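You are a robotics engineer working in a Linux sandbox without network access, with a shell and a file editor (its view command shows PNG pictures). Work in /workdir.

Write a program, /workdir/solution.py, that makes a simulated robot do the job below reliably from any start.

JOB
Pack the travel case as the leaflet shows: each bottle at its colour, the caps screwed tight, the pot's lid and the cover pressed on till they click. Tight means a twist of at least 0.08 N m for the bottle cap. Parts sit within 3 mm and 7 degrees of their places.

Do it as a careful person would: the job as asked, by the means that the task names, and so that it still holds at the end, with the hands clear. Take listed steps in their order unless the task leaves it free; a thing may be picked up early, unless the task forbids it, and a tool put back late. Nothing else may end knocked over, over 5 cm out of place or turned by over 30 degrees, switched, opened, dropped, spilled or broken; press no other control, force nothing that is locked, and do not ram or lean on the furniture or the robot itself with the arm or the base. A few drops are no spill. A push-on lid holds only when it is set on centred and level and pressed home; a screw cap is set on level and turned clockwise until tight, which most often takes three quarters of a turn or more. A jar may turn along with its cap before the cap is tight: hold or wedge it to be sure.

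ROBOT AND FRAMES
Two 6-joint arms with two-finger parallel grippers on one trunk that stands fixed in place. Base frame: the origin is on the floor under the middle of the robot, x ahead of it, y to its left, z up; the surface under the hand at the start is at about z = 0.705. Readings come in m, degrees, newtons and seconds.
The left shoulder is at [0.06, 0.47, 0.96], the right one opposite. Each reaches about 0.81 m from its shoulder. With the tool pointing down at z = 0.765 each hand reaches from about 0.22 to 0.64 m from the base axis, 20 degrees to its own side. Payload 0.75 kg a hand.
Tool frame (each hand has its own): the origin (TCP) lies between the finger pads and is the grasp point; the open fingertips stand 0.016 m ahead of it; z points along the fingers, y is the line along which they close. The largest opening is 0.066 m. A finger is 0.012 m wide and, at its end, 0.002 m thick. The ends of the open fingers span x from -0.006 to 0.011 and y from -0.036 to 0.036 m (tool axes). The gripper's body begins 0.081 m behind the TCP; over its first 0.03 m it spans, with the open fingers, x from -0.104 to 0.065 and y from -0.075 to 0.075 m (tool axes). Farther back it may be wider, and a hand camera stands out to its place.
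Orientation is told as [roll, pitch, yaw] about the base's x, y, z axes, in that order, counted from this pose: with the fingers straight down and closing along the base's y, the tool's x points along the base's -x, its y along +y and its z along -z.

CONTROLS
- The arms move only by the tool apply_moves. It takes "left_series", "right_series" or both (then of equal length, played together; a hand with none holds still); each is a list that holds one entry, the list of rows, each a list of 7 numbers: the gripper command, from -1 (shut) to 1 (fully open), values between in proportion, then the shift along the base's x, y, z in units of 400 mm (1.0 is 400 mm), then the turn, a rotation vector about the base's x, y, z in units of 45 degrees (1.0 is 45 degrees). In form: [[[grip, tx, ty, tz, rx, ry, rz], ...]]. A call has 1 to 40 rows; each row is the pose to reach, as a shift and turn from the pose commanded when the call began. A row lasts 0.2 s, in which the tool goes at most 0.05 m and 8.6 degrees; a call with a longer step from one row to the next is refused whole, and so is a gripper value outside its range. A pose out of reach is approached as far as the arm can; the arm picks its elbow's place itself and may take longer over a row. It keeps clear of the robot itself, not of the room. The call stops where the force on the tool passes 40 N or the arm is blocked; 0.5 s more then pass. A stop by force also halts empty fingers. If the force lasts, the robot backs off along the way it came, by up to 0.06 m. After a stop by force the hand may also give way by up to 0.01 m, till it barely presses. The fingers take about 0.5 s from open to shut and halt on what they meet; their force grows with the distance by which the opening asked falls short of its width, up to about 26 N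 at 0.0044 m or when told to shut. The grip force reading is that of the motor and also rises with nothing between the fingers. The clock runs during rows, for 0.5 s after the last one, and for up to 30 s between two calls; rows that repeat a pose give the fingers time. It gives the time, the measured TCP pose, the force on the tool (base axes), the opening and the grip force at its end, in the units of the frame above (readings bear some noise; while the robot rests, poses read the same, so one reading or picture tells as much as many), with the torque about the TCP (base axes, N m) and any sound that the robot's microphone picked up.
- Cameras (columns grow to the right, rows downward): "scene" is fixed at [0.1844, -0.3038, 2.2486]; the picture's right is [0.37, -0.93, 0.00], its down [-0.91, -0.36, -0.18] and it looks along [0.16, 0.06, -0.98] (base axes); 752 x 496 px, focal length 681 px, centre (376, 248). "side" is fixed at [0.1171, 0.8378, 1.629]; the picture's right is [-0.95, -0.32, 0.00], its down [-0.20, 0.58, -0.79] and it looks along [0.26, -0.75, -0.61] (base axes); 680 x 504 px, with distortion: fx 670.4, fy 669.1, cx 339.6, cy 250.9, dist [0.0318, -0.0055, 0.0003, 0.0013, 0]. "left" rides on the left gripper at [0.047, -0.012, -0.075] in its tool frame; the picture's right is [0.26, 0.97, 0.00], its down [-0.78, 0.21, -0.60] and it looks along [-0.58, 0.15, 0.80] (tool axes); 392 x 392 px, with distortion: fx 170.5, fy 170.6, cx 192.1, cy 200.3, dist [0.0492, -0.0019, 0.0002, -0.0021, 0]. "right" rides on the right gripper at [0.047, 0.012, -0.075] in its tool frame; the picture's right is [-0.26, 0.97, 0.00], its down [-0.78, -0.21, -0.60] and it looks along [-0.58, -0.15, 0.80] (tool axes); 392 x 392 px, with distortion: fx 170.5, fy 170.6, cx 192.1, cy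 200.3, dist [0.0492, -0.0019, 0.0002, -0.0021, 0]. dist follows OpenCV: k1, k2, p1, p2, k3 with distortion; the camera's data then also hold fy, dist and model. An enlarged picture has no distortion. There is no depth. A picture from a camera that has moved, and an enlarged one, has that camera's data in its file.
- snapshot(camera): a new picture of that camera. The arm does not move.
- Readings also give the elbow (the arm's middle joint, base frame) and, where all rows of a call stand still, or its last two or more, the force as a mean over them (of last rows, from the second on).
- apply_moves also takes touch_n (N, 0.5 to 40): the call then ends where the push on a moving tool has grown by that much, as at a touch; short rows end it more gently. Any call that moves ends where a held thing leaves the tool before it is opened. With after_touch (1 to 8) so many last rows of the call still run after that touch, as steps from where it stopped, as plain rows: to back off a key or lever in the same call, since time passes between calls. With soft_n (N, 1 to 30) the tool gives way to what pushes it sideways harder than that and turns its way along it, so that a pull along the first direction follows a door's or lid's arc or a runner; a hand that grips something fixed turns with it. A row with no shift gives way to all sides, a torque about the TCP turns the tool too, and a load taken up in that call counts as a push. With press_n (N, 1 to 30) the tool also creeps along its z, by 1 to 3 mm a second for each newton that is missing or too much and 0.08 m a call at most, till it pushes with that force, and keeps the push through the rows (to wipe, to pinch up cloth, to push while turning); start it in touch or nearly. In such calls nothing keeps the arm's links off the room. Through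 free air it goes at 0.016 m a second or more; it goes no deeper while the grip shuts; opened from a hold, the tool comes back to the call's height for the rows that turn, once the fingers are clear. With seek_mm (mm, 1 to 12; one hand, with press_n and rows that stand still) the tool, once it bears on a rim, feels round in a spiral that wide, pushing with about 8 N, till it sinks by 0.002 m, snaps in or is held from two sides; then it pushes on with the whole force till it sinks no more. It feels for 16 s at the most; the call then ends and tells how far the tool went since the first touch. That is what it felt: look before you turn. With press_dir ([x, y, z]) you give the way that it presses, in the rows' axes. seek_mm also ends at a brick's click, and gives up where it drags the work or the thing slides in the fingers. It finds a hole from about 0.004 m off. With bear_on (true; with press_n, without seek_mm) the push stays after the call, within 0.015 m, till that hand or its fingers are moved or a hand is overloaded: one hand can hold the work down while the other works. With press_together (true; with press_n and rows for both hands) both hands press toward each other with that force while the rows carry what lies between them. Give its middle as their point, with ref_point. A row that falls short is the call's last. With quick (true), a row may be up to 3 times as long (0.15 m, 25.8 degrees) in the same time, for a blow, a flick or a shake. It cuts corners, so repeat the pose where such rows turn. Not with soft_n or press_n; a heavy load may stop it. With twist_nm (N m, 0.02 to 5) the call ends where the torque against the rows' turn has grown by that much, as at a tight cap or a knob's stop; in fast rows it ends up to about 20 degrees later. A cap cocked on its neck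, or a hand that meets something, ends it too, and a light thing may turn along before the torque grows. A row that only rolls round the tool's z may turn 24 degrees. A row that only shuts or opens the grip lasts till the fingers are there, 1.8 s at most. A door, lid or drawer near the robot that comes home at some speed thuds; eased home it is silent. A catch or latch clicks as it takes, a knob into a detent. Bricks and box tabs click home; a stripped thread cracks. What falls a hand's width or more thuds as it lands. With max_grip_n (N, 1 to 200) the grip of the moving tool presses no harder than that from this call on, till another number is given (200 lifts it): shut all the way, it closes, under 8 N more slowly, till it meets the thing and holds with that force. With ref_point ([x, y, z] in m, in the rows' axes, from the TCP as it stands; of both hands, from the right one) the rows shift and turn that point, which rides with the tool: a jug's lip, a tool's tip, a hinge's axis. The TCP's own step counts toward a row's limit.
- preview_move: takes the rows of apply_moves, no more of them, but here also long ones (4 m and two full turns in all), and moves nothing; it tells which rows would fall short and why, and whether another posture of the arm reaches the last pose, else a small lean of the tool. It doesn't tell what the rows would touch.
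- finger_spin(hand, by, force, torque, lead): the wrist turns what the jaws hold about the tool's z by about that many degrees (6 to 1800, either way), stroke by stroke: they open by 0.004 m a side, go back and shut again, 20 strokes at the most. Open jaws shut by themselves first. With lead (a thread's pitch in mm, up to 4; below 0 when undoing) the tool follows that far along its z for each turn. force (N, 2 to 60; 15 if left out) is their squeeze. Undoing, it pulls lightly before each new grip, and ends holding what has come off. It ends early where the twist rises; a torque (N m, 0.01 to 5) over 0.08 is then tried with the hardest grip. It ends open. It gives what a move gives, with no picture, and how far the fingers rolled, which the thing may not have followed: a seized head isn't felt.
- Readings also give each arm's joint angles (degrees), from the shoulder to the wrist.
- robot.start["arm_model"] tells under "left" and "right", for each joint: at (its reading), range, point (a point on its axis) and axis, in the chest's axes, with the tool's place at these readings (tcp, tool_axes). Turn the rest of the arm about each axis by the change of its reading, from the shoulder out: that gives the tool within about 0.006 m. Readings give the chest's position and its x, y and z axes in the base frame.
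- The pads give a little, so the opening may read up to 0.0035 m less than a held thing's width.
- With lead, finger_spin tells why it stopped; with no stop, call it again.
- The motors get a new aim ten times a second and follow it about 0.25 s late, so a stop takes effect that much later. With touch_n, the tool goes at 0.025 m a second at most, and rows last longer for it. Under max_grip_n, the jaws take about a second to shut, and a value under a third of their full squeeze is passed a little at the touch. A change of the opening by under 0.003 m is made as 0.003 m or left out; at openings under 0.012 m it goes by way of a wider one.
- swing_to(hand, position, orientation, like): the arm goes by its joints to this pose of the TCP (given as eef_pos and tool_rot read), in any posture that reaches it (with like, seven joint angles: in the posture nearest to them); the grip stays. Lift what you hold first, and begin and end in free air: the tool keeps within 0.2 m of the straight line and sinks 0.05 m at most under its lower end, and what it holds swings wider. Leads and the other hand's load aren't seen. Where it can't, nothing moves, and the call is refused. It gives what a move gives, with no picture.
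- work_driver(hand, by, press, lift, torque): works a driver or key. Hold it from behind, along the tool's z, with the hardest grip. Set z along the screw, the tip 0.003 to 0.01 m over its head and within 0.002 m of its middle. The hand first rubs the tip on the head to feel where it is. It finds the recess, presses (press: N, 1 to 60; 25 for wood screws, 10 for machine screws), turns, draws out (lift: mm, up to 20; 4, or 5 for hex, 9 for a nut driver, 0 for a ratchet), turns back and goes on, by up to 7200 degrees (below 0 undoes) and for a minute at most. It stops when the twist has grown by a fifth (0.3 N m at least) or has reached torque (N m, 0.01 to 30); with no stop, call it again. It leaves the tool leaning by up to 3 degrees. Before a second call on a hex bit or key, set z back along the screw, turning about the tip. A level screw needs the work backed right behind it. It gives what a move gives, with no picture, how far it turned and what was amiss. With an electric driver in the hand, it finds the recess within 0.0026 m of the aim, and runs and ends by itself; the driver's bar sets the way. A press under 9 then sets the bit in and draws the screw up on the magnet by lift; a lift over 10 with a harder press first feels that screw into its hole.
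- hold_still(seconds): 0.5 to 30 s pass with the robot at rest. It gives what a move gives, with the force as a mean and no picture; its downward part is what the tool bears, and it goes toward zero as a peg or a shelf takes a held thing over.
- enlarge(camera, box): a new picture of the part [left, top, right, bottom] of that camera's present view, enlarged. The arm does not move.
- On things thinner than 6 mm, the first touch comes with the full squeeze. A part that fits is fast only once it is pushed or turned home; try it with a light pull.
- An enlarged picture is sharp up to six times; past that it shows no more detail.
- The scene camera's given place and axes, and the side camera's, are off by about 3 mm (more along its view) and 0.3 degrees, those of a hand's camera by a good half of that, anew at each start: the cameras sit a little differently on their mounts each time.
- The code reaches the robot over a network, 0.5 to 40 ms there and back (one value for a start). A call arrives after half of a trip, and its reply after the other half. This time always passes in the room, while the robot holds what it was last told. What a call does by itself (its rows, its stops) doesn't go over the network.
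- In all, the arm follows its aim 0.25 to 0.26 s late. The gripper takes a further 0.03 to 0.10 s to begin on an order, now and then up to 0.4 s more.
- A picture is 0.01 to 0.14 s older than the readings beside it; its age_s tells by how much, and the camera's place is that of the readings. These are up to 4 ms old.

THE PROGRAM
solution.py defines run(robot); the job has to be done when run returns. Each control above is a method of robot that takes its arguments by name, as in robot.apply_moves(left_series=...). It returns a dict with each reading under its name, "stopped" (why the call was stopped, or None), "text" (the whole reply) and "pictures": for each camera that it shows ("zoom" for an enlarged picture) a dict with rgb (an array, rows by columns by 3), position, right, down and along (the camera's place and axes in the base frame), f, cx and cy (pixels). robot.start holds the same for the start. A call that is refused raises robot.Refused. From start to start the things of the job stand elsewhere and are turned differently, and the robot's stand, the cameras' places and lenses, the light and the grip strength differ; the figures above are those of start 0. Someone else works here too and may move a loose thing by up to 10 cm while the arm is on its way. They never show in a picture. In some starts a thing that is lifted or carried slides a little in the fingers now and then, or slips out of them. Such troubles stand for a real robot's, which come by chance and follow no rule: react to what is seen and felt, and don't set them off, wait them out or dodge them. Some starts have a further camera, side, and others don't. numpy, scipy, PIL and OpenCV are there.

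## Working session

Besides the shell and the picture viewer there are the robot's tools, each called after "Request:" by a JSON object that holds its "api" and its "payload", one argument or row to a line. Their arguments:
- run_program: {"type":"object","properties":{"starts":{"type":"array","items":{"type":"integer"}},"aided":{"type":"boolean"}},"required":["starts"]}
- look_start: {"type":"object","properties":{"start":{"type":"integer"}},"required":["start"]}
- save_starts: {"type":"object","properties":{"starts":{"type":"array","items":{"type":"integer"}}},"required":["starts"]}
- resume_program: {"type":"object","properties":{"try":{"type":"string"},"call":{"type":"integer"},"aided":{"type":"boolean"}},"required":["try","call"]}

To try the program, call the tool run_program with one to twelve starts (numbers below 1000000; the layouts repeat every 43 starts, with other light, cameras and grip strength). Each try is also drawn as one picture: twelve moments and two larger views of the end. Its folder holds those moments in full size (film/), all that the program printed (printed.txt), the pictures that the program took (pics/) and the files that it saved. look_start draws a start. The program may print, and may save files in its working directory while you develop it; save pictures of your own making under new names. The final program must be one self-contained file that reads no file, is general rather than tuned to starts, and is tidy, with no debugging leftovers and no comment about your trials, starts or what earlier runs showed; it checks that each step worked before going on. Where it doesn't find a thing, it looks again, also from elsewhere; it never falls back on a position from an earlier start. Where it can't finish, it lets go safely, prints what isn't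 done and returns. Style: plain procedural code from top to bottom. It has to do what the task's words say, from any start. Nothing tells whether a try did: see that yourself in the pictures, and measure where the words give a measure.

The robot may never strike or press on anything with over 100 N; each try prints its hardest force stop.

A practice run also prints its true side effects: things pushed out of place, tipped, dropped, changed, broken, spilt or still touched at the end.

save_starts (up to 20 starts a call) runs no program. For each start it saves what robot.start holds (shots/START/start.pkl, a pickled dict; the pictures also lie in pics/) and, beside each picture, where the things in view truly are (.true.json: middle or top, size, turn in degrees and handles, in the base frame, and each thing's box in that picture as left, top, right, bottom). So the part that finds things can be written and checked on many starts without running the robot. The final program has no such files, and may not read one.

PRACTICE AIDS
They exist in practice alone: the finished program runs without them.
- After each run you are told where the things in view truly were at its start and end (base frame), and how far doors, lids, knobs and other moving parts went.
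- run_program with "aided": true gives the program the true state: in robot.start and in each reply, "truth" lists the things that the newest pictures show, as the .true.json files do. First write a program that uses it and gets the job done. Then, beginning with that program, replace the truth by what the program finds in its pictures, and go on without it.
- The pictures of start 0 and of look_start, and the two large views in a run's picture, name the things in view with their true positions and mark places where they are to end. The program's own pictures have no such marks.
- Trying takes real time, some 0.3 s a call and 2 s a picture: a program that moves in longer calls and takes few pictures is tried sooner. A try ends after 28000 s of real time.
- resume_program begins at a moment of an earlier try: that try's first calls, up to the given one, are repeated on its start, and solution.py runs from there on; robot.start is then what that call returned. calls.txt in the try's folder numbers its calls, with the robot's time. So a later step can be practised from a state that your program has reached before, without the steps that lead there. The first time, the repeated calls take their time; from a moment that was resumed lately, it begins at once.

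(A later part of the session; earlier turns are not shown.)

```bash
cd /workdir && cat src/c_vision.py src/e_route.py
```

```text
# ---------------------------------------------------------------- seeing

# Hue angle, its tolerance and the least saturation, in the plane of log(R/G) and log(B/G).
HUES = {"blue": (125, 30, 0.30), "pink": (20, 26, 0.25), "purple": (66, 23, 0.22),
        "yellow": (-82, 17, 0.55), "orange": (-50, 18, 0.5), "green": (-148, 31, 0.35)}


def grain_of(image):
    """The usual difference between pixels close by, taken as an edge is."""
    image = cv2.blur(image, (1, 3))
    return np.median(norm(image[::3, 2:] - image[::3, :-2]))


def view_from(picture, arm=None):
    """A picture without distortion and its camera; a hand's camera is put where the calibration has it."""
    image, f = picture["rgb"].astype(np.float32), picture["f"]
    centre = np.array([picture["cx"], picture["cy"]]) - 0.5
    if "dist" in picture:
        lens = np.array([[f, 0, centre[0]], [0, picture["fy"], centre[1]], [0, 0, 1]])
        f *= 1 + max(0, picture["dist"][0]) * (norm(centre) / f) ** 2 * 0.8
        plain = np.array([[f, 0, centre[0]], [0, f, centre[1]], [0, 0, 1]])
        maps = cv2.initUndistortRectifyMap(lens, np.array(picture["dist"]), None, plain, image.shape[1::-1], cv2.CV_32FC1)
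        image = np.clip(cv2.remap(image, *maps, cv2.INTER_CUBIC, borderMode=cv2.BORDER_REPLICATE), 0, 255)
    axes = Rotation.from_matrix(np.array([picture[k] for k in ("right", "down", "along")]).T).as_matrix()
    view = Record(image=image, f=f, centre=centre, p=np.array(picture["position"], float), R=axes, fingers=[],
                  grain=grain_of(image), lens=(picture["f"], picture.get("dist", [0])[0]))
    if arm:
        mount_camera(view, arm)
    else:
        view.p += world.scene_shift
    return view


def mount_camera(view, arm, q=None):
    p, R = tool(arm, q)
    view.p, view.R, view.fingers = p + R @ arm.mount[0], R @ arm.mount[1], fingers(p, R, arm.width)


def project(view, points):
    local = (points - view.p) @ view.R
    return view.centre + view.f * local[..., :2] / np.maximum(local[..., 2:], 1e-3)


def sample(image, pixels):
    flat = pixels.astype(np.float32).reshape(-1, pixels.shape[-2], 2)
    found = cv2.remap(image, flat[..., 0], flat[..., 1], cv2.INTER_LINEAR)
    return found.reshape(pixels.shape[:-1] + image.shape[2:])


def in_sight(view, points, blockers, margin=0.002):
    pixels, size = project(view, points), np.array(view.image.shape[1::-1])
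    seen = ((points - view.p) @ view.R[:, 2] > 0.02) & (pixels > 3).all(1) & (pixels < size - 4).all(1)
    for thing in blockers:
        if seen.any():
            seen[seen] = ~hides(thing, view.p, points[seen], margin)
    return seen


def ramp(value, low, high):
    return np.clip((value - low) / (high - low), 0, 1)


def likeness(rgb, colour):
    """How well pixels fit a colour, from 0 to 1."""
    logs = np.log(rgb + 4)
    red, blue = logs[..., 0] - logs[..., 1], logs[..., 2] - logs[..., 1]
    strength = np.hypot(red, blue)
    if colour not in HUES:
        return ramp(strength, 0.42, 0.3)
    hue, tolerance, least = HUES[colour]
    off = (np.degrees(np.arctan2(blue, red)) - hue + 180) % 360 - 180
    return np.exp(-(off / tolerance) ** 4) * ramp(strength, 0.65 * least, 1.25 * least)


def edge_likeness(inner, outer, colour):
    """How well the colours on both sides of an edge fit the outline of a thing."""
    if colour in HUES:
        return np.clip(likeness(inner, colour) - 0.8 * likeness(outer, colour), 0, 1)
    brighter = np.log((inner.sum(-1) + 12) / (outer.sum(-1) + 12))
    if colour == "white":
        return likeness(inner, colour) * (0.6 + 0.4 * ramp(brighter, 0.02, 0.4))
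    if colour == "dark":
        return likeness(inner, colour) * ramp(-brighter, 0.02, 0.4)
    return np.ones(brighter.shape)


def contour(view, corners):
    """Points along the outline of the corners' hull, and the outward normals in the picture."""
    pixels = project(view, corners)
    order = cv2.convexHull(pixels.astype(np.float32), returnPoints=False)[:, 0]
    order = np.r_[order, order[0]]
    steps = np.diff(pixels[order], axis=0)
    run = np.r_[0, np.cumsum(norm(steps))]
    along = np.linspace(0, run[-1], int(np.clip(run[-1] / 4, 24, 240)), endpoint=False)
    i = np.searchsorted(run, along, "right") - 1
    share = ((along - run[i]) / norm(steps)[i])[:, None]
    return corners[order[i]] * (1 - share) + corners[order[i + 1]] * share, steps[i, ::-1] * [1, -1] / norm(steps)[i, None]


def outlines(thing, close=False):
    """The hulls whose outlines show in a picture, each with its colour. Seen close, a cap's rounded edge is none."""
    hulls = [(part.corners, thing.colour) for part in thing.pieces]
    if thing.kind == "case":
        hulls = [(np.vstack([corners for corners, _ in hulls]), "blue")]
        for colour in ("pink", "yellow", "green"):
            for y in (-0.0214, 0.0214):
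                x = PLACES[colour]
                hulls.append((plate(x - 0.014, x + 0.014, y - 0.00225, y + 0.00225, CASE_TOP), colour))
    elif thing.kind == "cap" and not close:
        hulls.append((ring(0.012, 0.0177), "white"))
    elif thing.kind == "cover":
        hulls[1] = (hulls[1][0], "blue")
    elif thing.kind == "leaflet":
        hulls = [(SHEET, "white")]
    elif thing.kind == "finger":
        hulls = hulls[:1]
    return [(placed(thing, corners), colour) for corners, colour in hulls]


def find_edges(view, points, normals, colour, reach):
    """For each outline point, how many pixels outward the best edge lies (nan where there is none)."""
    steps = np.arange(-reach - 3, reach + 3.01, 0.5)
    across = project(view, points)[:, None] + steps[:, None] * normals[:, None]
    rgb = sum(sample(view.image, across + k * normals[:, None, ::-1] * [1, -1]) for k in (-1, 0, 1)) / 3
    count = len(steps) - 12
    inner, outer = (sum(rgb[:, k:k + count] for k in ks) / 4 for ks in (range(4), range(9, 13)))
    step = norm(rgb[:, 8:-4] - rgb[:, 4:-8])
    contrast = step / (norm(inner + outer) / 2 + 20)
    score = contrast / (contrast + 0.1) * edge_likeness(inner, outer, colour) * np.exp(-0.5 * (steps[6:-6] / reach) ** 2)
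    before, here, after = contrast[:, :-2], contrast[:, 1:-1], contrast[:, 2:]
    score = score[:, 1:-1] * ((here >= before) & (here >= after) & (here > 0.04) & (step[:, 1:-1] > 2.5 * view.grain))
    best = np.arange(len(points)), score.argmax(1)
    fine = 0.25 * (before - after)[best] / ((before - 2 * here + after)[best] - 1e-9)
    return np.where(score[best] > 0.08, steps[7:-7][best[1]] + fine, np.nan)


def measure(view, thing, blockers, reach):
    """The visible outline points, their pixel offsets and how these change as a point moves."""
    found = [np.zeros((0, 7))]
    for corners, colour in outlines(thing, view.f / norm(thing.p - view.p) > 3200):
        points, normals = contour(view, corners)
        seen = in_sight(view, points, blockers)
        if thing.kind == "finger":
            seen &= (points - thing.p) @ thing.R[:, 2] > -0.025
        elif thing.kind in ("bottle", "pot"):
            seen &= ~hides(thing, view.p, 2 * points - view.p, -0.0003)
        elif thing.kind == "cover" and colour == "blue":
            seen &= ~hides(thing, view.p, points, -0.003)
        if seen.any():
            points, normals = points[seen], normals[seen]
            local = (points - view.p) @ view.R
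            slope = np.c_[normals, -(normals * local[:, :2]).sum(1) / local[:, 2]] * view.f / local[:, 2:]
            found.append(np.c_[points, slope @ view.R.T, find_edges(view, points, normals, colour, reach)])
    found = np.vstack(found)
    return found[:, :3], found[:, 3:6], found[:, 6]


def shifted(thing, twist, pivot):
    R = turn(twist[3:])
    return moved(thing, pivot + twist[:3] + R @ (thing.p - pivot), R @ thing.R)


def align(views, things, pivot, spread, reaches, others=(), start=(0, 0, 0, 0, 0, 0)):
    """The shift and turn about the pivot that lays the things' outlines on the edges in the views.

    Also gives its information matrix, and how many outline points fit of how many in sight.
    """
    twist, prior = np.array(start, float), np.linalg.inv(spread)
    for reach in reaches:
        trial = [shifted(thing, twist, pivot) for thing in things]
        rows, offsets = [], []
        for view in views:
            for thing in trial:
                blockers = [t for t in [*trial, *others, *view.fingers]
                            if t is not thing and t.kind != "board" and thing.kind != "finger"]
                points, slope, offset = measure(view, thing, blockers, reach)
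                rows.append(np.c_[slope, np.cross(points - pivot - twist[:3], slope)])
                offsets.append(offset)
        rows, offsets = np.vstack(rows), np.hstack(offsets)
        in_view, rows, offsets = len(offsets), rows[~np.isnan(offsets)], offsets[~np.isnan(offsets)]
        step, error = np.zeros(6), np.maximum(0.25, 0.0002 * norm(rows[:, :3]))
        for scale in np.array([4, 2, 1, 1, 1]) * max(reach / 3, 0.8):
            weight = 1 / (1 + ((offsets - rows @ step) / scale) ** 2) ** 2 / error ** 2 / max(1, len(offsets) / 10)
            information = rows.T @ (rows * weight[:, None]) + prior
            step = np.linalg.solve(information, rows.T @ (weight * offsets) - prior @ twist)
        twist = twist + step
    fitting = (abs(offsets - rows @ step) < np.maximum(1.2, 2 * error)).sum()
    return Record(twist=twist, information=information, fitting=fitting, in_view=in_view)


def spread_of(shift, spin, axes=np.eye(3)):
    """A covariance from standard deviations (m, degrees) along the given axes."""
    frame = np.kron(np.eye(2), axes)
    return frame @ np.diag(np.r_[np.broadcast_to(shift, 3), np.radians(np.broadcast_to(spin, 3))] ** 2) @ frame.T


def snapshot(camera):
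    reply = world.robot.snapshot(camera=camera)
    return view_from(reply["pictures"][camera], world.arms.get(camera))


def close_up(camera, points):
    """An enlarged view that holds the points, or None where the camera is not turned to them."""
    view, arm = world.cameras[camera], world.arms.get(camera)
    if arm:
        mount_camera(view, arm)
    rays = (project(view, points) - view.centre) / view.f
    rays *= 1 + view.lens[1] * np.minimum(norm(rays), 2)[:, None] ** 2
    size = np.array(view.image.shape[1::-1])
    pixels = np.clip(view.centre + view.lens[0] * rays, 0, size)
    if np.ptp(pixels, axis=0).min() < 2:
        return None
    least = max(1 / 6, 0.0002 * view.f / norm(points.mean(0) - view.p))
    span = size * np.clip((np.ptp(pixels, axis=0) / size).max(), least, 1)
    corner = np.clip((pixels.min(0) + pixels.max(0) - span) / 2, 0, size - span)
    box = [int(round(value)) for value in (*corner, *(corner + span))]
    reply = world.robot.enlarge(camera=camera, box=box)
    return view_from(reply["pictures"]["zoom"], arm)


def refit(view, thing, spread, doubt, others, pivot=None):
    """Fits a thing to a view, searching `doubt` metres round its outline. Gives the thing and the share that fits."""
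    pivot = middle(thing) if pivot is None else pivot
    reach = int(np.clip(doubt * view.f / norm(np.vstack([corners_of(thing), pivot]) - view.p).min(), 3, 40))
    reaches = [r for r in (reach, reach // 2, reach // 4) if r > 4] + [4, 3, 3]
    fit = align([view], [thing, *contents(thing)], pivot, spread, reaches, others)
    return shifted(thing, fit.twist, pivot), fit.fitting / max(fit.in_view, 30)

# ---------------------------------------------------------------- keeping clear

LEVERS = np.array([0.75, 0.75, 0.5, 0.25, 0.25, 0.12])    # m of the hand's way for a radian of each joint


def hand_points(arm, q, width):
    """Points on the surface of the hand and along the underside of the forearm."""
    p, R = tool(arm, q)
    blade = FINGER_SKIN + [0, width / 2, 0]
    places = chain(arm, q)[3]
    forearm = np.linspace(places[2], places[3], 10) - 0.04 * UP
    return np.vstack([np.vstack([blade, blade * [1, -1, 1], PALM_SKIN]) @ R.T + p, forearm])


def clearance(points, obstacles, floor=True):
    """The least room round the points, up to 0.04 m. The table and the board may be neared a little more."""
    room = min(0.04, points[:, 2].min() - TABLE_Z + 0.004) if floor else 0.04
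    for thing in obstacles:
        if thing.kind == "board" and not floor:
            continue
        corners = corners_of(thing, 0.04)
        near = points[((points > corners.min(0)) & (points < corners.max(0))).all(1)]
        if len(near):
            room = min(room, distance(thing, near).min() + {"board": 0.004, "leaflet": -0.006}.get(thing.kind, 0))
    return room


def hand_room(arm, q, width, obstacles):
    """The room round the hand. The robot shuns its own deck by a margin, and goes by the plain readings for that."""
    points = hand_points(arm, q, width)
    room = clearance(points, obstacles)
    if points[:-10, 0].min() < 0.25:
        as_read = hand_points(arm, q - arm.error[:6], width) - arm.error[6:]
        room = min(room, distance(world.things["deck"], as_read).min() - 0.011)
    return room


def held_pose(arm, q=None):
    p, R = tool(arm, q)
    return moved(arm.held, p + R @ arm.hold[0], R @ arm.hold[1])


def room_at(arm, q):
    """The room round the hand, as it is now, and round what it holds. Away from the board, flat things may lie about."""
    others = others_than(arm.held)
    room = hand_room(arm, q, arm.width, others)
    if not arm.held:
        return room
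    points = placed(held_pose(arm, q), SKINS[arm.held.kind])
    return min(room, clearance(points, others), *(points[~over_board(points, -0.05), 2] - TABLE_Z - 0.02))


def joint_steps(q0, q1):
    return list(np.linspace(q0, q1, int(abs(q1 - q0).max() / 0.12) + 2)[1:])


def is_free(arm, q0, q1, needed):
    """Whether there is this much room all along the straight way in the joints."""
    length, done = norm((q1 - q0) * LEVERS) + 1e-9, 0
    while done < length:
        room = room_at(arm, q0 + (q1 - q0) * done / length)
        if room < needed:
            return False
        done += max(0.7 * room, 0.006)
    return room_at(arm, q1) >= needed


def way_up(arm, q, height):
    """A free way from these joint readings up to a height, or None. Where it must, the hand also draws in or back."""
    p, R = tool(arm, q)
    if height <= p[2] + 1e-6:
        return [q]
    needed = min(0.006, room_at(arm, q) - 0.001)
    inward = (arm.shoulder - p) * [1, 1, 0] / norm((arm.shoulder - p)[:2])
    for aside in (0, 0.02 * inward, 0.05 * inward, -0.04 * R[:, 2], 0.1 * inward, -0.08 * R[:, 2], [0.05, 0, 0]):
        way = line(arm, (p, R), (p + (height - p[2]) * UP + aside, R), 0.02)
        if way and all(room_at(arm, step) > needed for step in way):
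            return [q] + way
    return None


def joined(stops):
    return [q for pair in zip(stops, stops[1:]) for q in joint_steps(*pair)]


def plain_way(arm, start, goal):
    """A way up, across and down, as low as there is room; or None."""
    top = max(tool(arm, start)[0][2], tool(arm, goal)[0][2])
    for needed in (0.02, 0.01):
        for height in [0, top] + [z for z in (0.82, 0.85, 0.88, 0.92, 0.97, 1.04, 1.12) if z > top]:
            up, down = (way_up(arm, q, height) or way_up(arm, q, min(height, 0.85)) for q in (start, goal))
            if not (up and down):
                continue
            first, last = up[-1], down[-1]
            for stops in ([first, last], [first, np.r_[last[:3], first[3:]], last], [first, np.r_[first[:3], last[3:]], last]):
                if all(is_free(arm, *pair, needed) for pair in zip(stops, stops[1:])):
                    return up[1:] + joined(stops) + down[-2::-1]
    return None


def winding_way(arm, start, goal):
    """A way found by growing a tree of free steps from either end till they meet; or None."""
    needed = min(0.012, room_at(arm, start) - 0.001, room_at(arm, goal) - 0.001)
    low, high = np.maximum(np.minimum(start, goal) - 0.7, LOW), np.minimum(np.maximum(start, goal) + 0.7, HIGH)
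    trees, dice = ([[start]], [[goal]]), np.random.default_rng(len(world.failed))

    def grow(tree, target):
        branch = min(tree, key=lambda branch: norm((branch[-1] - target) * LEVERS))
        for q in joint_steps(branch[-1], target):
            if not is_free(arm, branch[-1], q, needed):
                break
            branch = branch + [q]
            tree.append(branch)
        return branch

    for k in range(300 if needed > 0 else 0):
        one = grow(trees[k % 2], dice.uniform(low, high))
        other = grow(trees[1 - k % 2], one[-1])
        if norm(one[-1] - other[-1]) < 1e-6:
            way, stops = (one + other[::-1])[::-1 if k % 2 else 1], [start]
            while way:
                i = max(i for i, q in enumerate(way) if i < 2 or is_free(arm, stops[-1], q, needed))
                stops, way = stops + [way[i]], way[i + 1:]
            return joined(stops)
    return None


def travel(arm, goal):
    """Moves through free air to these joint readings."""
    if goal is None:
        raise Trouble(f"out of reach of the {arm.name} arm")
    for _ in range(3):
        regain_track(arm)
        way = plain_way(arm, arm.goal, goal) or winding_way(arm, arm.goal, goal)
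        if not way:
            raise Trouble(f"no free way for the {arm.name} arm")
        way = [q for last, q in zip([arm.goal] + way, way) if abs(q - last).max() > 1e-6] or [goal]
        if abs(goal - arm.goal)[:3].max() > 0.2:
            arm.trim = np.zeros(6)
        if follow(arm, way):
            return
        if world.reading["stopped"]:
            break
    raise Trouble(f"the {arm.name} arm was stopped on its way")


def glide(arm, p, R, pace=0.012, **options):
    """Moves the tool straight to a pose."""
    way = line(arm, tool(arm, arm.goal), (p, R), pace * 0.8)
    if way is None:
        raise Trouble(f"out of reach of the {arm.name} arm")
    return follow(arm, way, **options)


def rise(arm, height, pace=0.012):
    p, R = tool(arm, arm.goal)
    return glide(arm, p + height * UP, R, pace)


def draw_back(arm, way=0.05, steps=1):
    """Moves the tool back along its fingers, with a pause after each step."""
    p, R = tool(arm, arm.goal)
    for step in range(steps):
        glide(arm, p - way * (step + 1) / steps * R[:, 2], R)


def park(arm):
    """Draws the arm back to where it hides nothing from the fixed cameras."""
    R = about(2, 0.4 * arm.side)
    goal = joints(arm, arm.shoulder + R @ [0.25, 0, 0.19], R @ DOWN)
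    if abs(goal - arm.goal).max() > 0.1:
        travel(arm, goal)
```

```bash
cd /workdir && cat src/f_calib.py src/g_find.py
```

```text
# ---------------------------------------------------------------- calibrating the arms
# arm.error holds six joint offsets and the shift of the arm against the map.

ERROR_SPREAD = np.diag(np.r_[np.radians([1, 1, 1, 2.5, 2.5, 2.5]), 0.01, 0.01, 0.001] ** 2)


def calibrate_mount(arm, views):
    """Finds where the camera sits on the hand from the outlines of the fingers."""
    views, jaws = [moved(view, *arm.mount) for view in views], fingers(np.zeros(3), np.eye(3), arm.width)
    best = Record(fitting=0, twist=np.zeros(6))
    for start in sorted(np.vstack([grid(0.0031, 0.003) + z * UP for z in (-0.004, 0, 0.004)]), key=norm):
        fit = align(views, jaws, np.zeros(3), spread_of(0.002, 0.01), (8, 5, 3, 2), start=np.r_[start, 0, 0, 0])
        if fit.fitting > max(best.fitting, 0.5 * fit.in_view) and norm(fit.twist) < 0.009:
            best = fit
        if best.fitting > 0.88 * fit.in_view:
            break
    log('mount', arm.name, best.twist[:3] * 1e3, '%.2f' % (best.fitting / fit.in_view), start * 1e3)  #D
    arm.mount = arm.mount[0] - best.twist[:3], arm.mount[1]


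def rough_turn(view, things, pivot):
    """The turn of the map about the pivot that best matches its colours and the board's rim to the view."""
    angles = np.radians(np.arange(-7.5, 7.6, 1.5))
    turns = np.stack(np.meshgrid(angles, angles, angles), -1).reshape(-1, 3)
    matrices = turn(turns).transpose(0, 2, 1)
    score = np.zeros(len(turns))
    for thing in things:
        points, _ = contour(view, placed(thing, thing.pieces[0].corners))
        if thing.kind == "board":
            corners = placed(thing, plate(-0.26, 0.26, -0.16, 0.16, 0))
            points = np.linspace(corners, np.roll(corners, 1, 0), 20).reshape(-1, 3)
            points = points[in_sight(view, points, view.fingers, 0.008)]
            light = cv2.GaussianBlur(np.log(view.image.sum(2) + 12), (0, 0), 1.5)
            if len(points):
                inner, outer = (sample(light, project(view, (thing.p + k * (points - thing.p) - pivot) @ matrices + pivot))
                                for k in (0.96, 1.04))
                score += np.clip(2 * (outer - inner), 0, 1).sum(1)
        elif thing.colour in HUES:
            points = (0.7 * points + 0.3 * points.mean(0))[::3]
            points = points[in_sight(view, points, view.fingers, 0.008)]
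            chart = cv2.GaussianBlur(likeness(view.image, thing.colour), (0, 0), 2.5)
            if len(points):
                score += sample(chart, project(view, (points - pivot) @ matrices + pivot)).sum(1)
    return turns[score.argmax()]


def calibrate_joints(arm, q, view, things):
    """Improves the joint offsets by one view of the mapped things (a Kalman step). False if it shows too little."""
    mount_camera(view, arm, q)
    p, _, J, _ = chain(arm, q + arm.error[:6])
    p, effect = p + arm.error[6:], -np.c_[J, np.eye(6, 3)]
    spread = effect @ arm.spread @ effect.T + spread_of(0.0007, 0.25)
    rough = np.zeros(6)
    if np.trace(spread[3:, 3:]) > np.radians(2) ** 2:
        rough[3:] = rough_turn(view, things, view.p)
        rough[:3] = np.cross(rough[3:], p - view.p)
    fit = align([view], things, p, spread, (8, 5, 3, 2), start=rough)
    log('  calib', fit.fitting, fit.in_view, fit.twist[:3] * 1e3, np.degrees(fit.twist[3:]))  #D
    if fit.fitting < max(60, 0.4 * fit.in_view):
        return False
    gain = arm.spread @ effect.T @ np.linalg.inv(spread)
    arm.error += gain @ fit.twist
    arm.spread = arm.spread - gain @ (spread - np.linalg.inv(fit.information)) @ gain.T
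    return True


def look_down(arm, place, yaw, lean=0.0, height=0.95):
    """Takes the hand over a place, or as near to it as it reaches, its camera facing along the yaw."""
    out = (place - arm.shoulder) * [1, 1, 0]
    p = (arm.shoulder + out * min(1, 0.54 / norm(out))) * [1, 1, 0] + height * UP
    q = joints(arm, p, about(2, yaw) @ about(1, lean) @ DOWN)
    if q is None or room_at(arm, q) < 0.03:
        return False
    travel(arm, q)
    return True


def calibrate(arm):
    """Looks at the board from several sides to learn the hand's true pose."""
    board, readings, views = world.things["board"], [], []
    things = [thing for thing in world.things.values() if thing.kind not in ("cover", "leaflet", "deck")]
    for x, y, yaw, lean in ((-0.1, 0.12, 0, 0), (-0.06, 0, 70, 0), (0, 0.1, 30, 0), (-0.12, 0.02, -30, -12),
                            (0, 0.16, -80, 10), (0.08, 0.08, -160, 0), (-0.05, 0.1, -110, 0), (0, 0, 0, 10)):
        if look_down(arm, board.p + [x, y * arm.side, 0], np.radians(yaw) * arm.side, np.radians(lean)):
            readings.append(arm.q)
            views.append(snapshot(arm.name))
    if views:
        calibrate_mount(arm, views)
    if sum(calibrate_joints(arm, q, view, things) for q, view in zip(readings, views)) < 3:
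        raise Trouble(f"the {arm.name} arm could not be calibrated")


# ---------------------------------------------------------------- finding things

LEVEL, ON_SIDE, ON_FACE, OVERTURNED = np.eye(3), about(0, np.pi / 2), about(1, np.pi / 2), about(1, np.pi)
ROUND = ("bottle", "cap", "pot", "lid")
ASKEW = about(1, 0.4)
RESTS = {"bottle": [LEVEL, ON_FACE], "cap": [LEVEL, ASKEW, ON_FACE], "pot": [LEVEL, ON_FACE, OVERTURNED],
         "lid": [LEVEL, ON_FACE], "soap": [LEVEL, ON_SIDE, ON_FACE], "cover": [LEVEL, ON_SIDE]}
TABLE = np.array([0.47, 0, TABLE_Z]), np.array([0.3, 0.55])    # middle and half size of the searched area


def grid(half, gap):
    x, y = (np.arange(-(size // gap), size // gap + 0.5) * gap for size in np.broadcast_to(half, 2))
    return np.stack(np.meshgrid(x, y, 0), -1).reshape(-1, 3)


def over_board(points, margin=0.0):
    board = world.things.get("board")
    return board is None or (abs((points - board.p) @ board.R)[..., :2] < np.array([0.26, 0.16]) - margin).all(-1)


def mark(thing):
    """The point by which a thing is searched: its middle, or the cover's handle."""
    return placed(thing, np.array([0, 0, 0.089])) if thing.kind == "cover" else middle(thing)


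def grounded(thing):
    """The thing raised or lowered so that it lies on the board or the table."""
    if thing.kind == "board":
        return moved(thing, np.r_[thing.p[:2], BOARD_Z], thing.R)
    points = placed(thing, np.vstack([part.corners for part in thing.pieces]))
    floor = BOARD_Z if over_board(middle(thing), -0.04 if thing.kind == "cover" else 0) else TABLE_Z
    return moved(thing, thing.p + (floor - points[:, 2].min()) * UP, thing.R)


def stood(thing, R, place):
    thing = moved(thing, np.zeros(3), R)
    return grounded(moved(thing, place - mark(thing), R))


def sides(view, corners, shifts, gap):
    """The colours a gap within and a gap without the outline of these corners, at each shift."""
    points, normals = contour(view, corners)
    points, normals = points[::len(points) // 32 + 1], normals[::len(points) // 32 + 1]
    pixels, gap = project(view, points), gap * view.f / norm(corners.mean(0) - view.p)
    depth = np.minimum(gap, 0.8 * ((pixels - pixels.mean(0)) * normals).sum(1))[:, None]
    pixels = project(view, points + shifts[:, None])
    return sample(view.image, pixels - depth * normals), sample(view.image, pixels + gap * normals)


def handle_shown(view, cover, shifts=np.zeros((1, 3))):
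    """How surely the handle is bluer than what is all round it, as it is even when seen through the cover."""
    inner, outer = sides(view, placed(cover, cover.pieces[1].corners), shifts, 0.006)
    return ramp(ramp(np.log((inner + 8) / (outer + 8)) @ [-1, 0, 1], 0.005, 0.035).mean(1), 0.3, 0.85)


def scan(view, thing, shifts, gap):
    """How well the thing's outline suits the view at each shift, give or take the gap."""
    total, count = np.zeros(len(shifts)), 0
    for corners, colour in [hull for part in [thing, *contents(thing)] for hull in outlines(part)]:
        inner, outer = sides(view, corners, shifts, gap)
        contrast = norm(inner - outer) / (norm(inner + outer) / 2 + 20)
        weight = np.ptp(corners, axis=0).max() ** 0.5
        total += weight * (contrast / (contrast + 0.1) * edge_likeness(inner, outer, colour)).mean(1)
        count += weight
    return 0.75 * total / count + 0.25 * handle_shown(view, thing, shifts) if thing.kind == "cover" else total / count


def promise(view, thing, scale):
    """A chart of the view that is over 0.25 where the thing's mark may lie. Scale: pixels to the metre."""
    def blurred(chart, metres):
        return cv2.GaussianBlur(chart, (0, 0), metres * scale)

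    logs = np.log(view.image + 8)
    if thing.colour in HUES:
        return blurred(likeness(view.image, thing.colour), 0.012 if thing.kind == "case" else 0.003)
    if thing.kind == "cover":
        return 12 * (blurred(logs[..., 2] - logs[..., 0], 0.003) - blurred(logs[..., 2] - logs[..., 0], 0.012))
    if thing.kind == "board":
        return np.ones_like(logs[..., 0])
    detail = abs(blurred(logs[..., 1], 0.001) - blurred(logs[..., 1], 0.003))
    return 25 * blurred(np.minimum(detail, 0.04), 0.008) * likeness(blurred(view.image, 0.003), "white")


def is_possible(view, cover, others):
    """Whether the cover could be seen to lie so: it reaches into no other thing, nor under the robot's deck."""
    near = [t for t in others if t.kind in SKINS and norm(t.p - middle(cover)) < 0.23]
    return in_sight(view, middle(cover)[None], [world.things["deck"]])[0] and all(
        distance(cover, placed(other, SKINS[other.kind])).min() > -0.007 for other in near)


def guesses(view, thing, others, area):
    """Resting poses of the thing that suit the view, with their scores, and the spacing of those tried."""
    size = np.ptp(corners_of(moved(thing, thing.p, LEVEL)), axis=0).max()
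    gap = max(0.0035, size / 42)
    chart = promise(view, thing, view.f / norm(area[0] - view.p))
    blockers = [t for t in [*others, *view.fingers] if t.kind in ("deck", "leaflet", "finger")]
    found = []
    for cell in area[0] + grid(area[1] + 13 * gap, 27 * gap):
        for rest in RESTS.get(thing.kind, [LEVEL]):
            shifts = grid(13.5 * gap, gap)
            marks = mark(stood(thing, rest, cell)) + shifts
            keep = in_sight(view, marks, blockers) & (sample(chart, project(view, marks)) > 0.25)
            keep &= (abs(marks - area[0])[:, :2] < area[1]).all(1)
            for other in others if thing.kind != "board" else ():
                keep[keep] = distance(other, marks[keep]) > 0.002
            shifts = shifts[keep]
            upright = thing.kind in ROUND and abs(rest[2, 2]) > 0.99
            halves = (0,) if upright or thing.kind in ("board", "soap") else (0, np.pi)
            for half in halves if len(shifts) else ():
                yaws = [0] if upright else half + np.linspace(0, np.pi, int(size / gap), endpoint=False)
                scores = np.array([scan(view, stood(thing, about(2, yaw) @ rest, cell), shifts, gap) for yaw in yaws])
                for i, j in zip(*np.unravel_index((-scores).argsort(None)[:60], scores.shape)):
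                    guess = stood(thing, about(2, yaws[i]) @ rest, cell + shifts[j])
                    if thing.kind != "cover" or is_possible(view, guess, others):
                        found.append((scores[i, j], guess))
                        break
    return sorted(found, key=lambda pair: -pair[0]), gap


def askew(thing):
    return abs(thing.R[2]).max() < 0.998 and not (thing.kind in ROUND and abs(thing.R[2, 2]) < 0.06)


def levelled(thing):
    """The thing tipped back onto the side that is nearest to lying flat."""
    axis = thing.R[:, abs(thing.R[2]).argmax()]
    spin = np.cross(axis * np.sign(axis[2]), UP)
    return grounded(shifted(thing, np.r_[0, 0, 0, spin / np.sinc(np.arcsin(norm(spin)) / np.pi)], middle(thing)))


def right_way_round(view, thing):
    """A cap or a lid, turned end for end if need be: its open end shows a bright rim round a dark hollow."""
    facing = (view.p - middle(thing)) @ thing.R[:, 2] / norm(view.p - middle(thing))
    radius, _, height = thing.pieces[0].corners.max(0)
    rim, within = (sample(view.image, project(view, placed(thing, ring(radius - inset, height * (facing > 0))))).sum(1)
                   for inset in (0.0018, 0.0045))
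    hollow = np.median((rim + 12) / (within + 12))
    log('   hollow', thing.kind, '%.2f %.2f' % (facing, hollow)) if hollow > 1.1 or facing < -0.3 else 0  #D
    if facing > 0.3 and hollow > 1.13 or facing < -0.5 and hollow < 1.06:
        return shifted(thing, np.r_[0, 0, 0, np.pi * thing.R[:, 1]], middle(thing))
    return thing


def fit_resting(view, thing, doubt, others):
    """Fits a thing that lies flat; lets it lean or lie higher only if that fits clearly better."""
    size = np.ptp(corners_of(thing), axis=0).max()
    yaw = 0.01 if thing.kind in ROUND and abs(thing.R[2, 2]) > 0.7 else np.degrees(2 * doubt / size)
    height = 0.015 if thing.kind == "board" else 0.0008
    spread, start = spread_of([doubt, doubt, height], [0.01, 0.01, yaw]), levelled(thing) if askew(thing) else thing
    flat, share = refit(view, start, spread, doubt, others)
    # Long parallel edges can lead a fit astray: it is begun anew from places close by.
    extent, reach, least = {"case": ([0.016, 0.011], doubt, 0), "cover": ([0.016, 0.006], 0.003, 0.8)}.get(
        thing.kind, (0, 0.002, 0.8))
    for shift in sorted(grid(extent, 0.005), key=norm):
        if share < 0.8:
            other, better = refit(view, moved(start, start.p + about(2, np.arctan2(*start.R[1::-1, 0])) @ shift, start.R), spread, reach, others)
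            if better > max(share + 0.03, least):
                flat, share = other, better
    if askew(thing) or share < 0.8 and not thing.packed and thing.kind not in ("board", "case"):
        loose = spread_of(0.003, np.degrees(0.005 / size))
        free, better = refit(view, thing if askew(thing) else flat, loose, 0.004, others)
        if better > share + (0.12 if askew(thing) else 0.15):
            flat, share = free, better - 0.1
    if thing.kind in ("cap", "lid") and share > 0.65 and not thing.packed:
        flat = right_way_round(view, flat)
    return flat, share


def refutations(thing):
    """How often a thing of this kind has turned out not to be at this place."""
    return sum(wrong.kind == thing.kind and norm(middle(wrong) - middle(thing)) < 0.015 for wrong in world.refuted)


def examine(view, guess, doubt, others):
    """Fits a guess to a close view. Gives it with the share that speaks for it; a cover must show its handle."""
    found, share = fit_resting(view, guess, doubt, others)
    if found.kind == "cover":
        twin = shifted(found, np.r_[0, 0, 0, np.pi * UP], placed(found, np.array([0, 0, 0.041])))
        found = max(found, twin, key=lambda cover: handle_shown(view, cover))
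        share *= 0.6 + 0.4 * handle_shown(view, found)[0]
    elif found.R[2, 2] < 0.7:
        share -= 0.08
    return Record(**{**vars(found), "share": share})


def search(camera, view, thing, others, area, hints=()):
    """Searches a view for a thing and checks the best guesses and the hints in enlarged pictures. Gives it or None."""
    found, gap = guesses(view, thing, others, area)
    found = [pair for pair in found[:40] if refutations(pair[1]) < 3][:8] + [(1, hint) for hint in hints]
    least = 0.6 if thing.kind == "cover" and world.idle < 4 else 0.5
    best, best_score, best_merit = None, 0, 0
    for score, guess in found:
        close = score > max(0.12, 0.7 * best_score) and close_up(camera, corners_of(guess, 3 * gap))
        if close:
            guess = examine(close, guess, 1.5 * gap, others)
            merit = guess.share - 0.12 * refutations(guess)
            log('   guess', thing.kind, '%.2f %.2f' % (score, guess.share), middle(guess) * 1e3, guess.R[2, 2].round(2))  #D
            if guess.share > least and merit > best_merit:
                best, best_score, best_merit = guess, score, merit
    return best


def find_leaflet(view):
    """Finds the leaflet on its stand beside the board, by its print. The start picture shows what an arm hides."""
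    place = world.things["board"].p * [1, 1, 0] + [0, -0.5, TABLE_Z]
    scale = view.f / norm(place - view.p)
    view.image = np.maximum(view.image, world.cameras["scene"].image)
    light = np.log(view.image.sum(2) + 24)
    paper = cv2.morphologyEx(light, cv2.MORPH_CLOSE, np.ones((int(0.02 * scale) | 1,) * 2))
    ink = ramp(paper - light, 0.1, 0.4) * ramp(paper - np.percentile(paper, 90), -0.6, -0.3)
    ink = np.minimum(cv2.GaussianBlur(ink.astype(np.float32), (0, 0), 0.006 * scale), 0.15)
    spots = grid(1.25, 0.1)
    sign = 1.0 * (abs(spots).max(1) < 0.95) - (abs(spots).max(1) > 1.05)
    spots = SHEET.mean(0) + spots[:, :2] @ (SHEET[[2, 1]] - SHEET[0]) / 2
    places, turns = place + grid(0.15, 0.008), [about(2, yaw) for yaw in np.radians(np.arange(-135, -75, 3))]
    scores = np.array([sample(ink, project(view, spots @ R.T + places[:, None])) @ sign for R in turns])
    i, j = np.unravel_index(scores.argmax(), scores.shape)
    leaflet = new_thing("leaflet", "white", places[j], turns[i])
    if scores.max() > 10:
        world.things["leaflet"] = refit(view, leaflet, spread_of([0.01, 0.01, 0.0003], [0.01, 0.01, 3]), 0.012, [])[0]


def overview(area):
    return close_up("scene", area[0] + plate(*np.outer(area[1] + 0.05, [-1, 1]).ravel(), 0.03))


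def round_board():
    return world.things["board"].p + [0, 0.06, 0], np.array([0.21, 0.37])


def map_table():
    """Finds the board and the leaflet. The board's known size tells the scene camera's true height."""
    view, fixed = overview(TABLE), others_than()
    case = search("scene", view, new_thing(*KIT["case"], TABLE[0], LEVEL), fixed, TABLE)
    for area in ([(case.p, 0.12)] if case else []) + [TABLE]:
        board = search("scene", view, new_thing("board", "dark", TABLE[0], LEVEL), fixed, area)
        if board:
            world.scene_shift = (BOARD_Z - board.p[2]) * UP
            world.things["board"] = grounded(board)
            return find_leaflet(snapshot("scene"))
    raise Trouble("the board was not found")


def missing():
    return [name for name in KIT if name not in world.things and name not in world.fastened]


def lodgings(name):
    """How a thing that has been in a hand may have dropped into its place, or be wedged there."""
    if name not in world.handled or name == "case" or "case" not in world.things:
        return []
    place = seat(name)
    ways = [(THREAD * (place.kind == "cap"), 0)]
    if name not in HOSTS and name != "cover":
        ways += [(0.65 * (MOUTH[place.kind] - SEAT[place.kind]), lean) for lean in (-0.2, 0.2)]
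    return [shifted(place, np.r_[height * UP, lean * place.R[:, 1]], place.p) for height, lean in ways]


def search_scene(names):
    """Searches the scene camera's view for these things: round the board, then on the whole table."""
    for area in (round_board(), TABLE):
        view = overview(area) if names else None
        for name in list(names):
            thing = new_thing(*KIT[name], area[0], LEVEL)
            thing = search("scene", view, thing, others_than(thing, world.things.get(name)), area, lodgings(name))
            if thing:
                enter(name, thing)
                names = [other for other in names if other != name]


def search_by_hand():
    """Takes the hands' cameras over the table till the missing things are found."""
    for x, y in ((-0.12, -0.15), (0.08, -0.15), (-0.12, 0.08), (0.08, 0.1), (-0.12, 0.3), (0.08, 0.33), (0, -0.33)):
        place = world.things["board"].p + [x, y, 0]
        arm, area = world.arms["left" if place[1] > 0 else "right"], (place, 0.14)
        park(world.arms["right" if place[1] > 0 else "left"])
        if missing() and look_down(arm, place, 0, 0, 1.0):
            view = close_up(arm.name, place + plate(-0.17, 0.17, -0.17, 0.17, 0.02))
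            for name in missing():
                thing = new_thing(*KIT[name], place, LEVEL)
                thing = search(arm.name, view, thing, others_than(thing), area)
                if thing and thing.share > 0.65:
                    enter(name, thing)
    park(arm)


def survey():
    """Brings the map up to date: things may have been moved, or have slipped."""
    for arm in world.arms.values():
        park(arm)
    view, lost = overview(round_board()), missing()
    for name, thing in list(world.things.items()):
        if name in KIT and not thing.packed:
            found, share = fit_resting(view, thing, 0.006, others_than(thing))
            changed = norm(middle(found) - middle(thing)) > 0.003 or found.R[:, 2] @ thing.R[:, 2] < 0
            if share < 0.55:
                lost.append(name)
            elif changed and not askew(found):
                enter(name, found)
            log('   survey', name, '%.2f' % share, (middle(found) - middle(thing)) * 1e3) if share < .6 or norm(middle(found) - middle(thing)) > 0.003 else 0  #D
    log('SURVEY', lost); dump('survey', view, [t for n, t in world.things.items() if n in KIT])  #D
    search_scene(lost)
    search_by_hand()
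```

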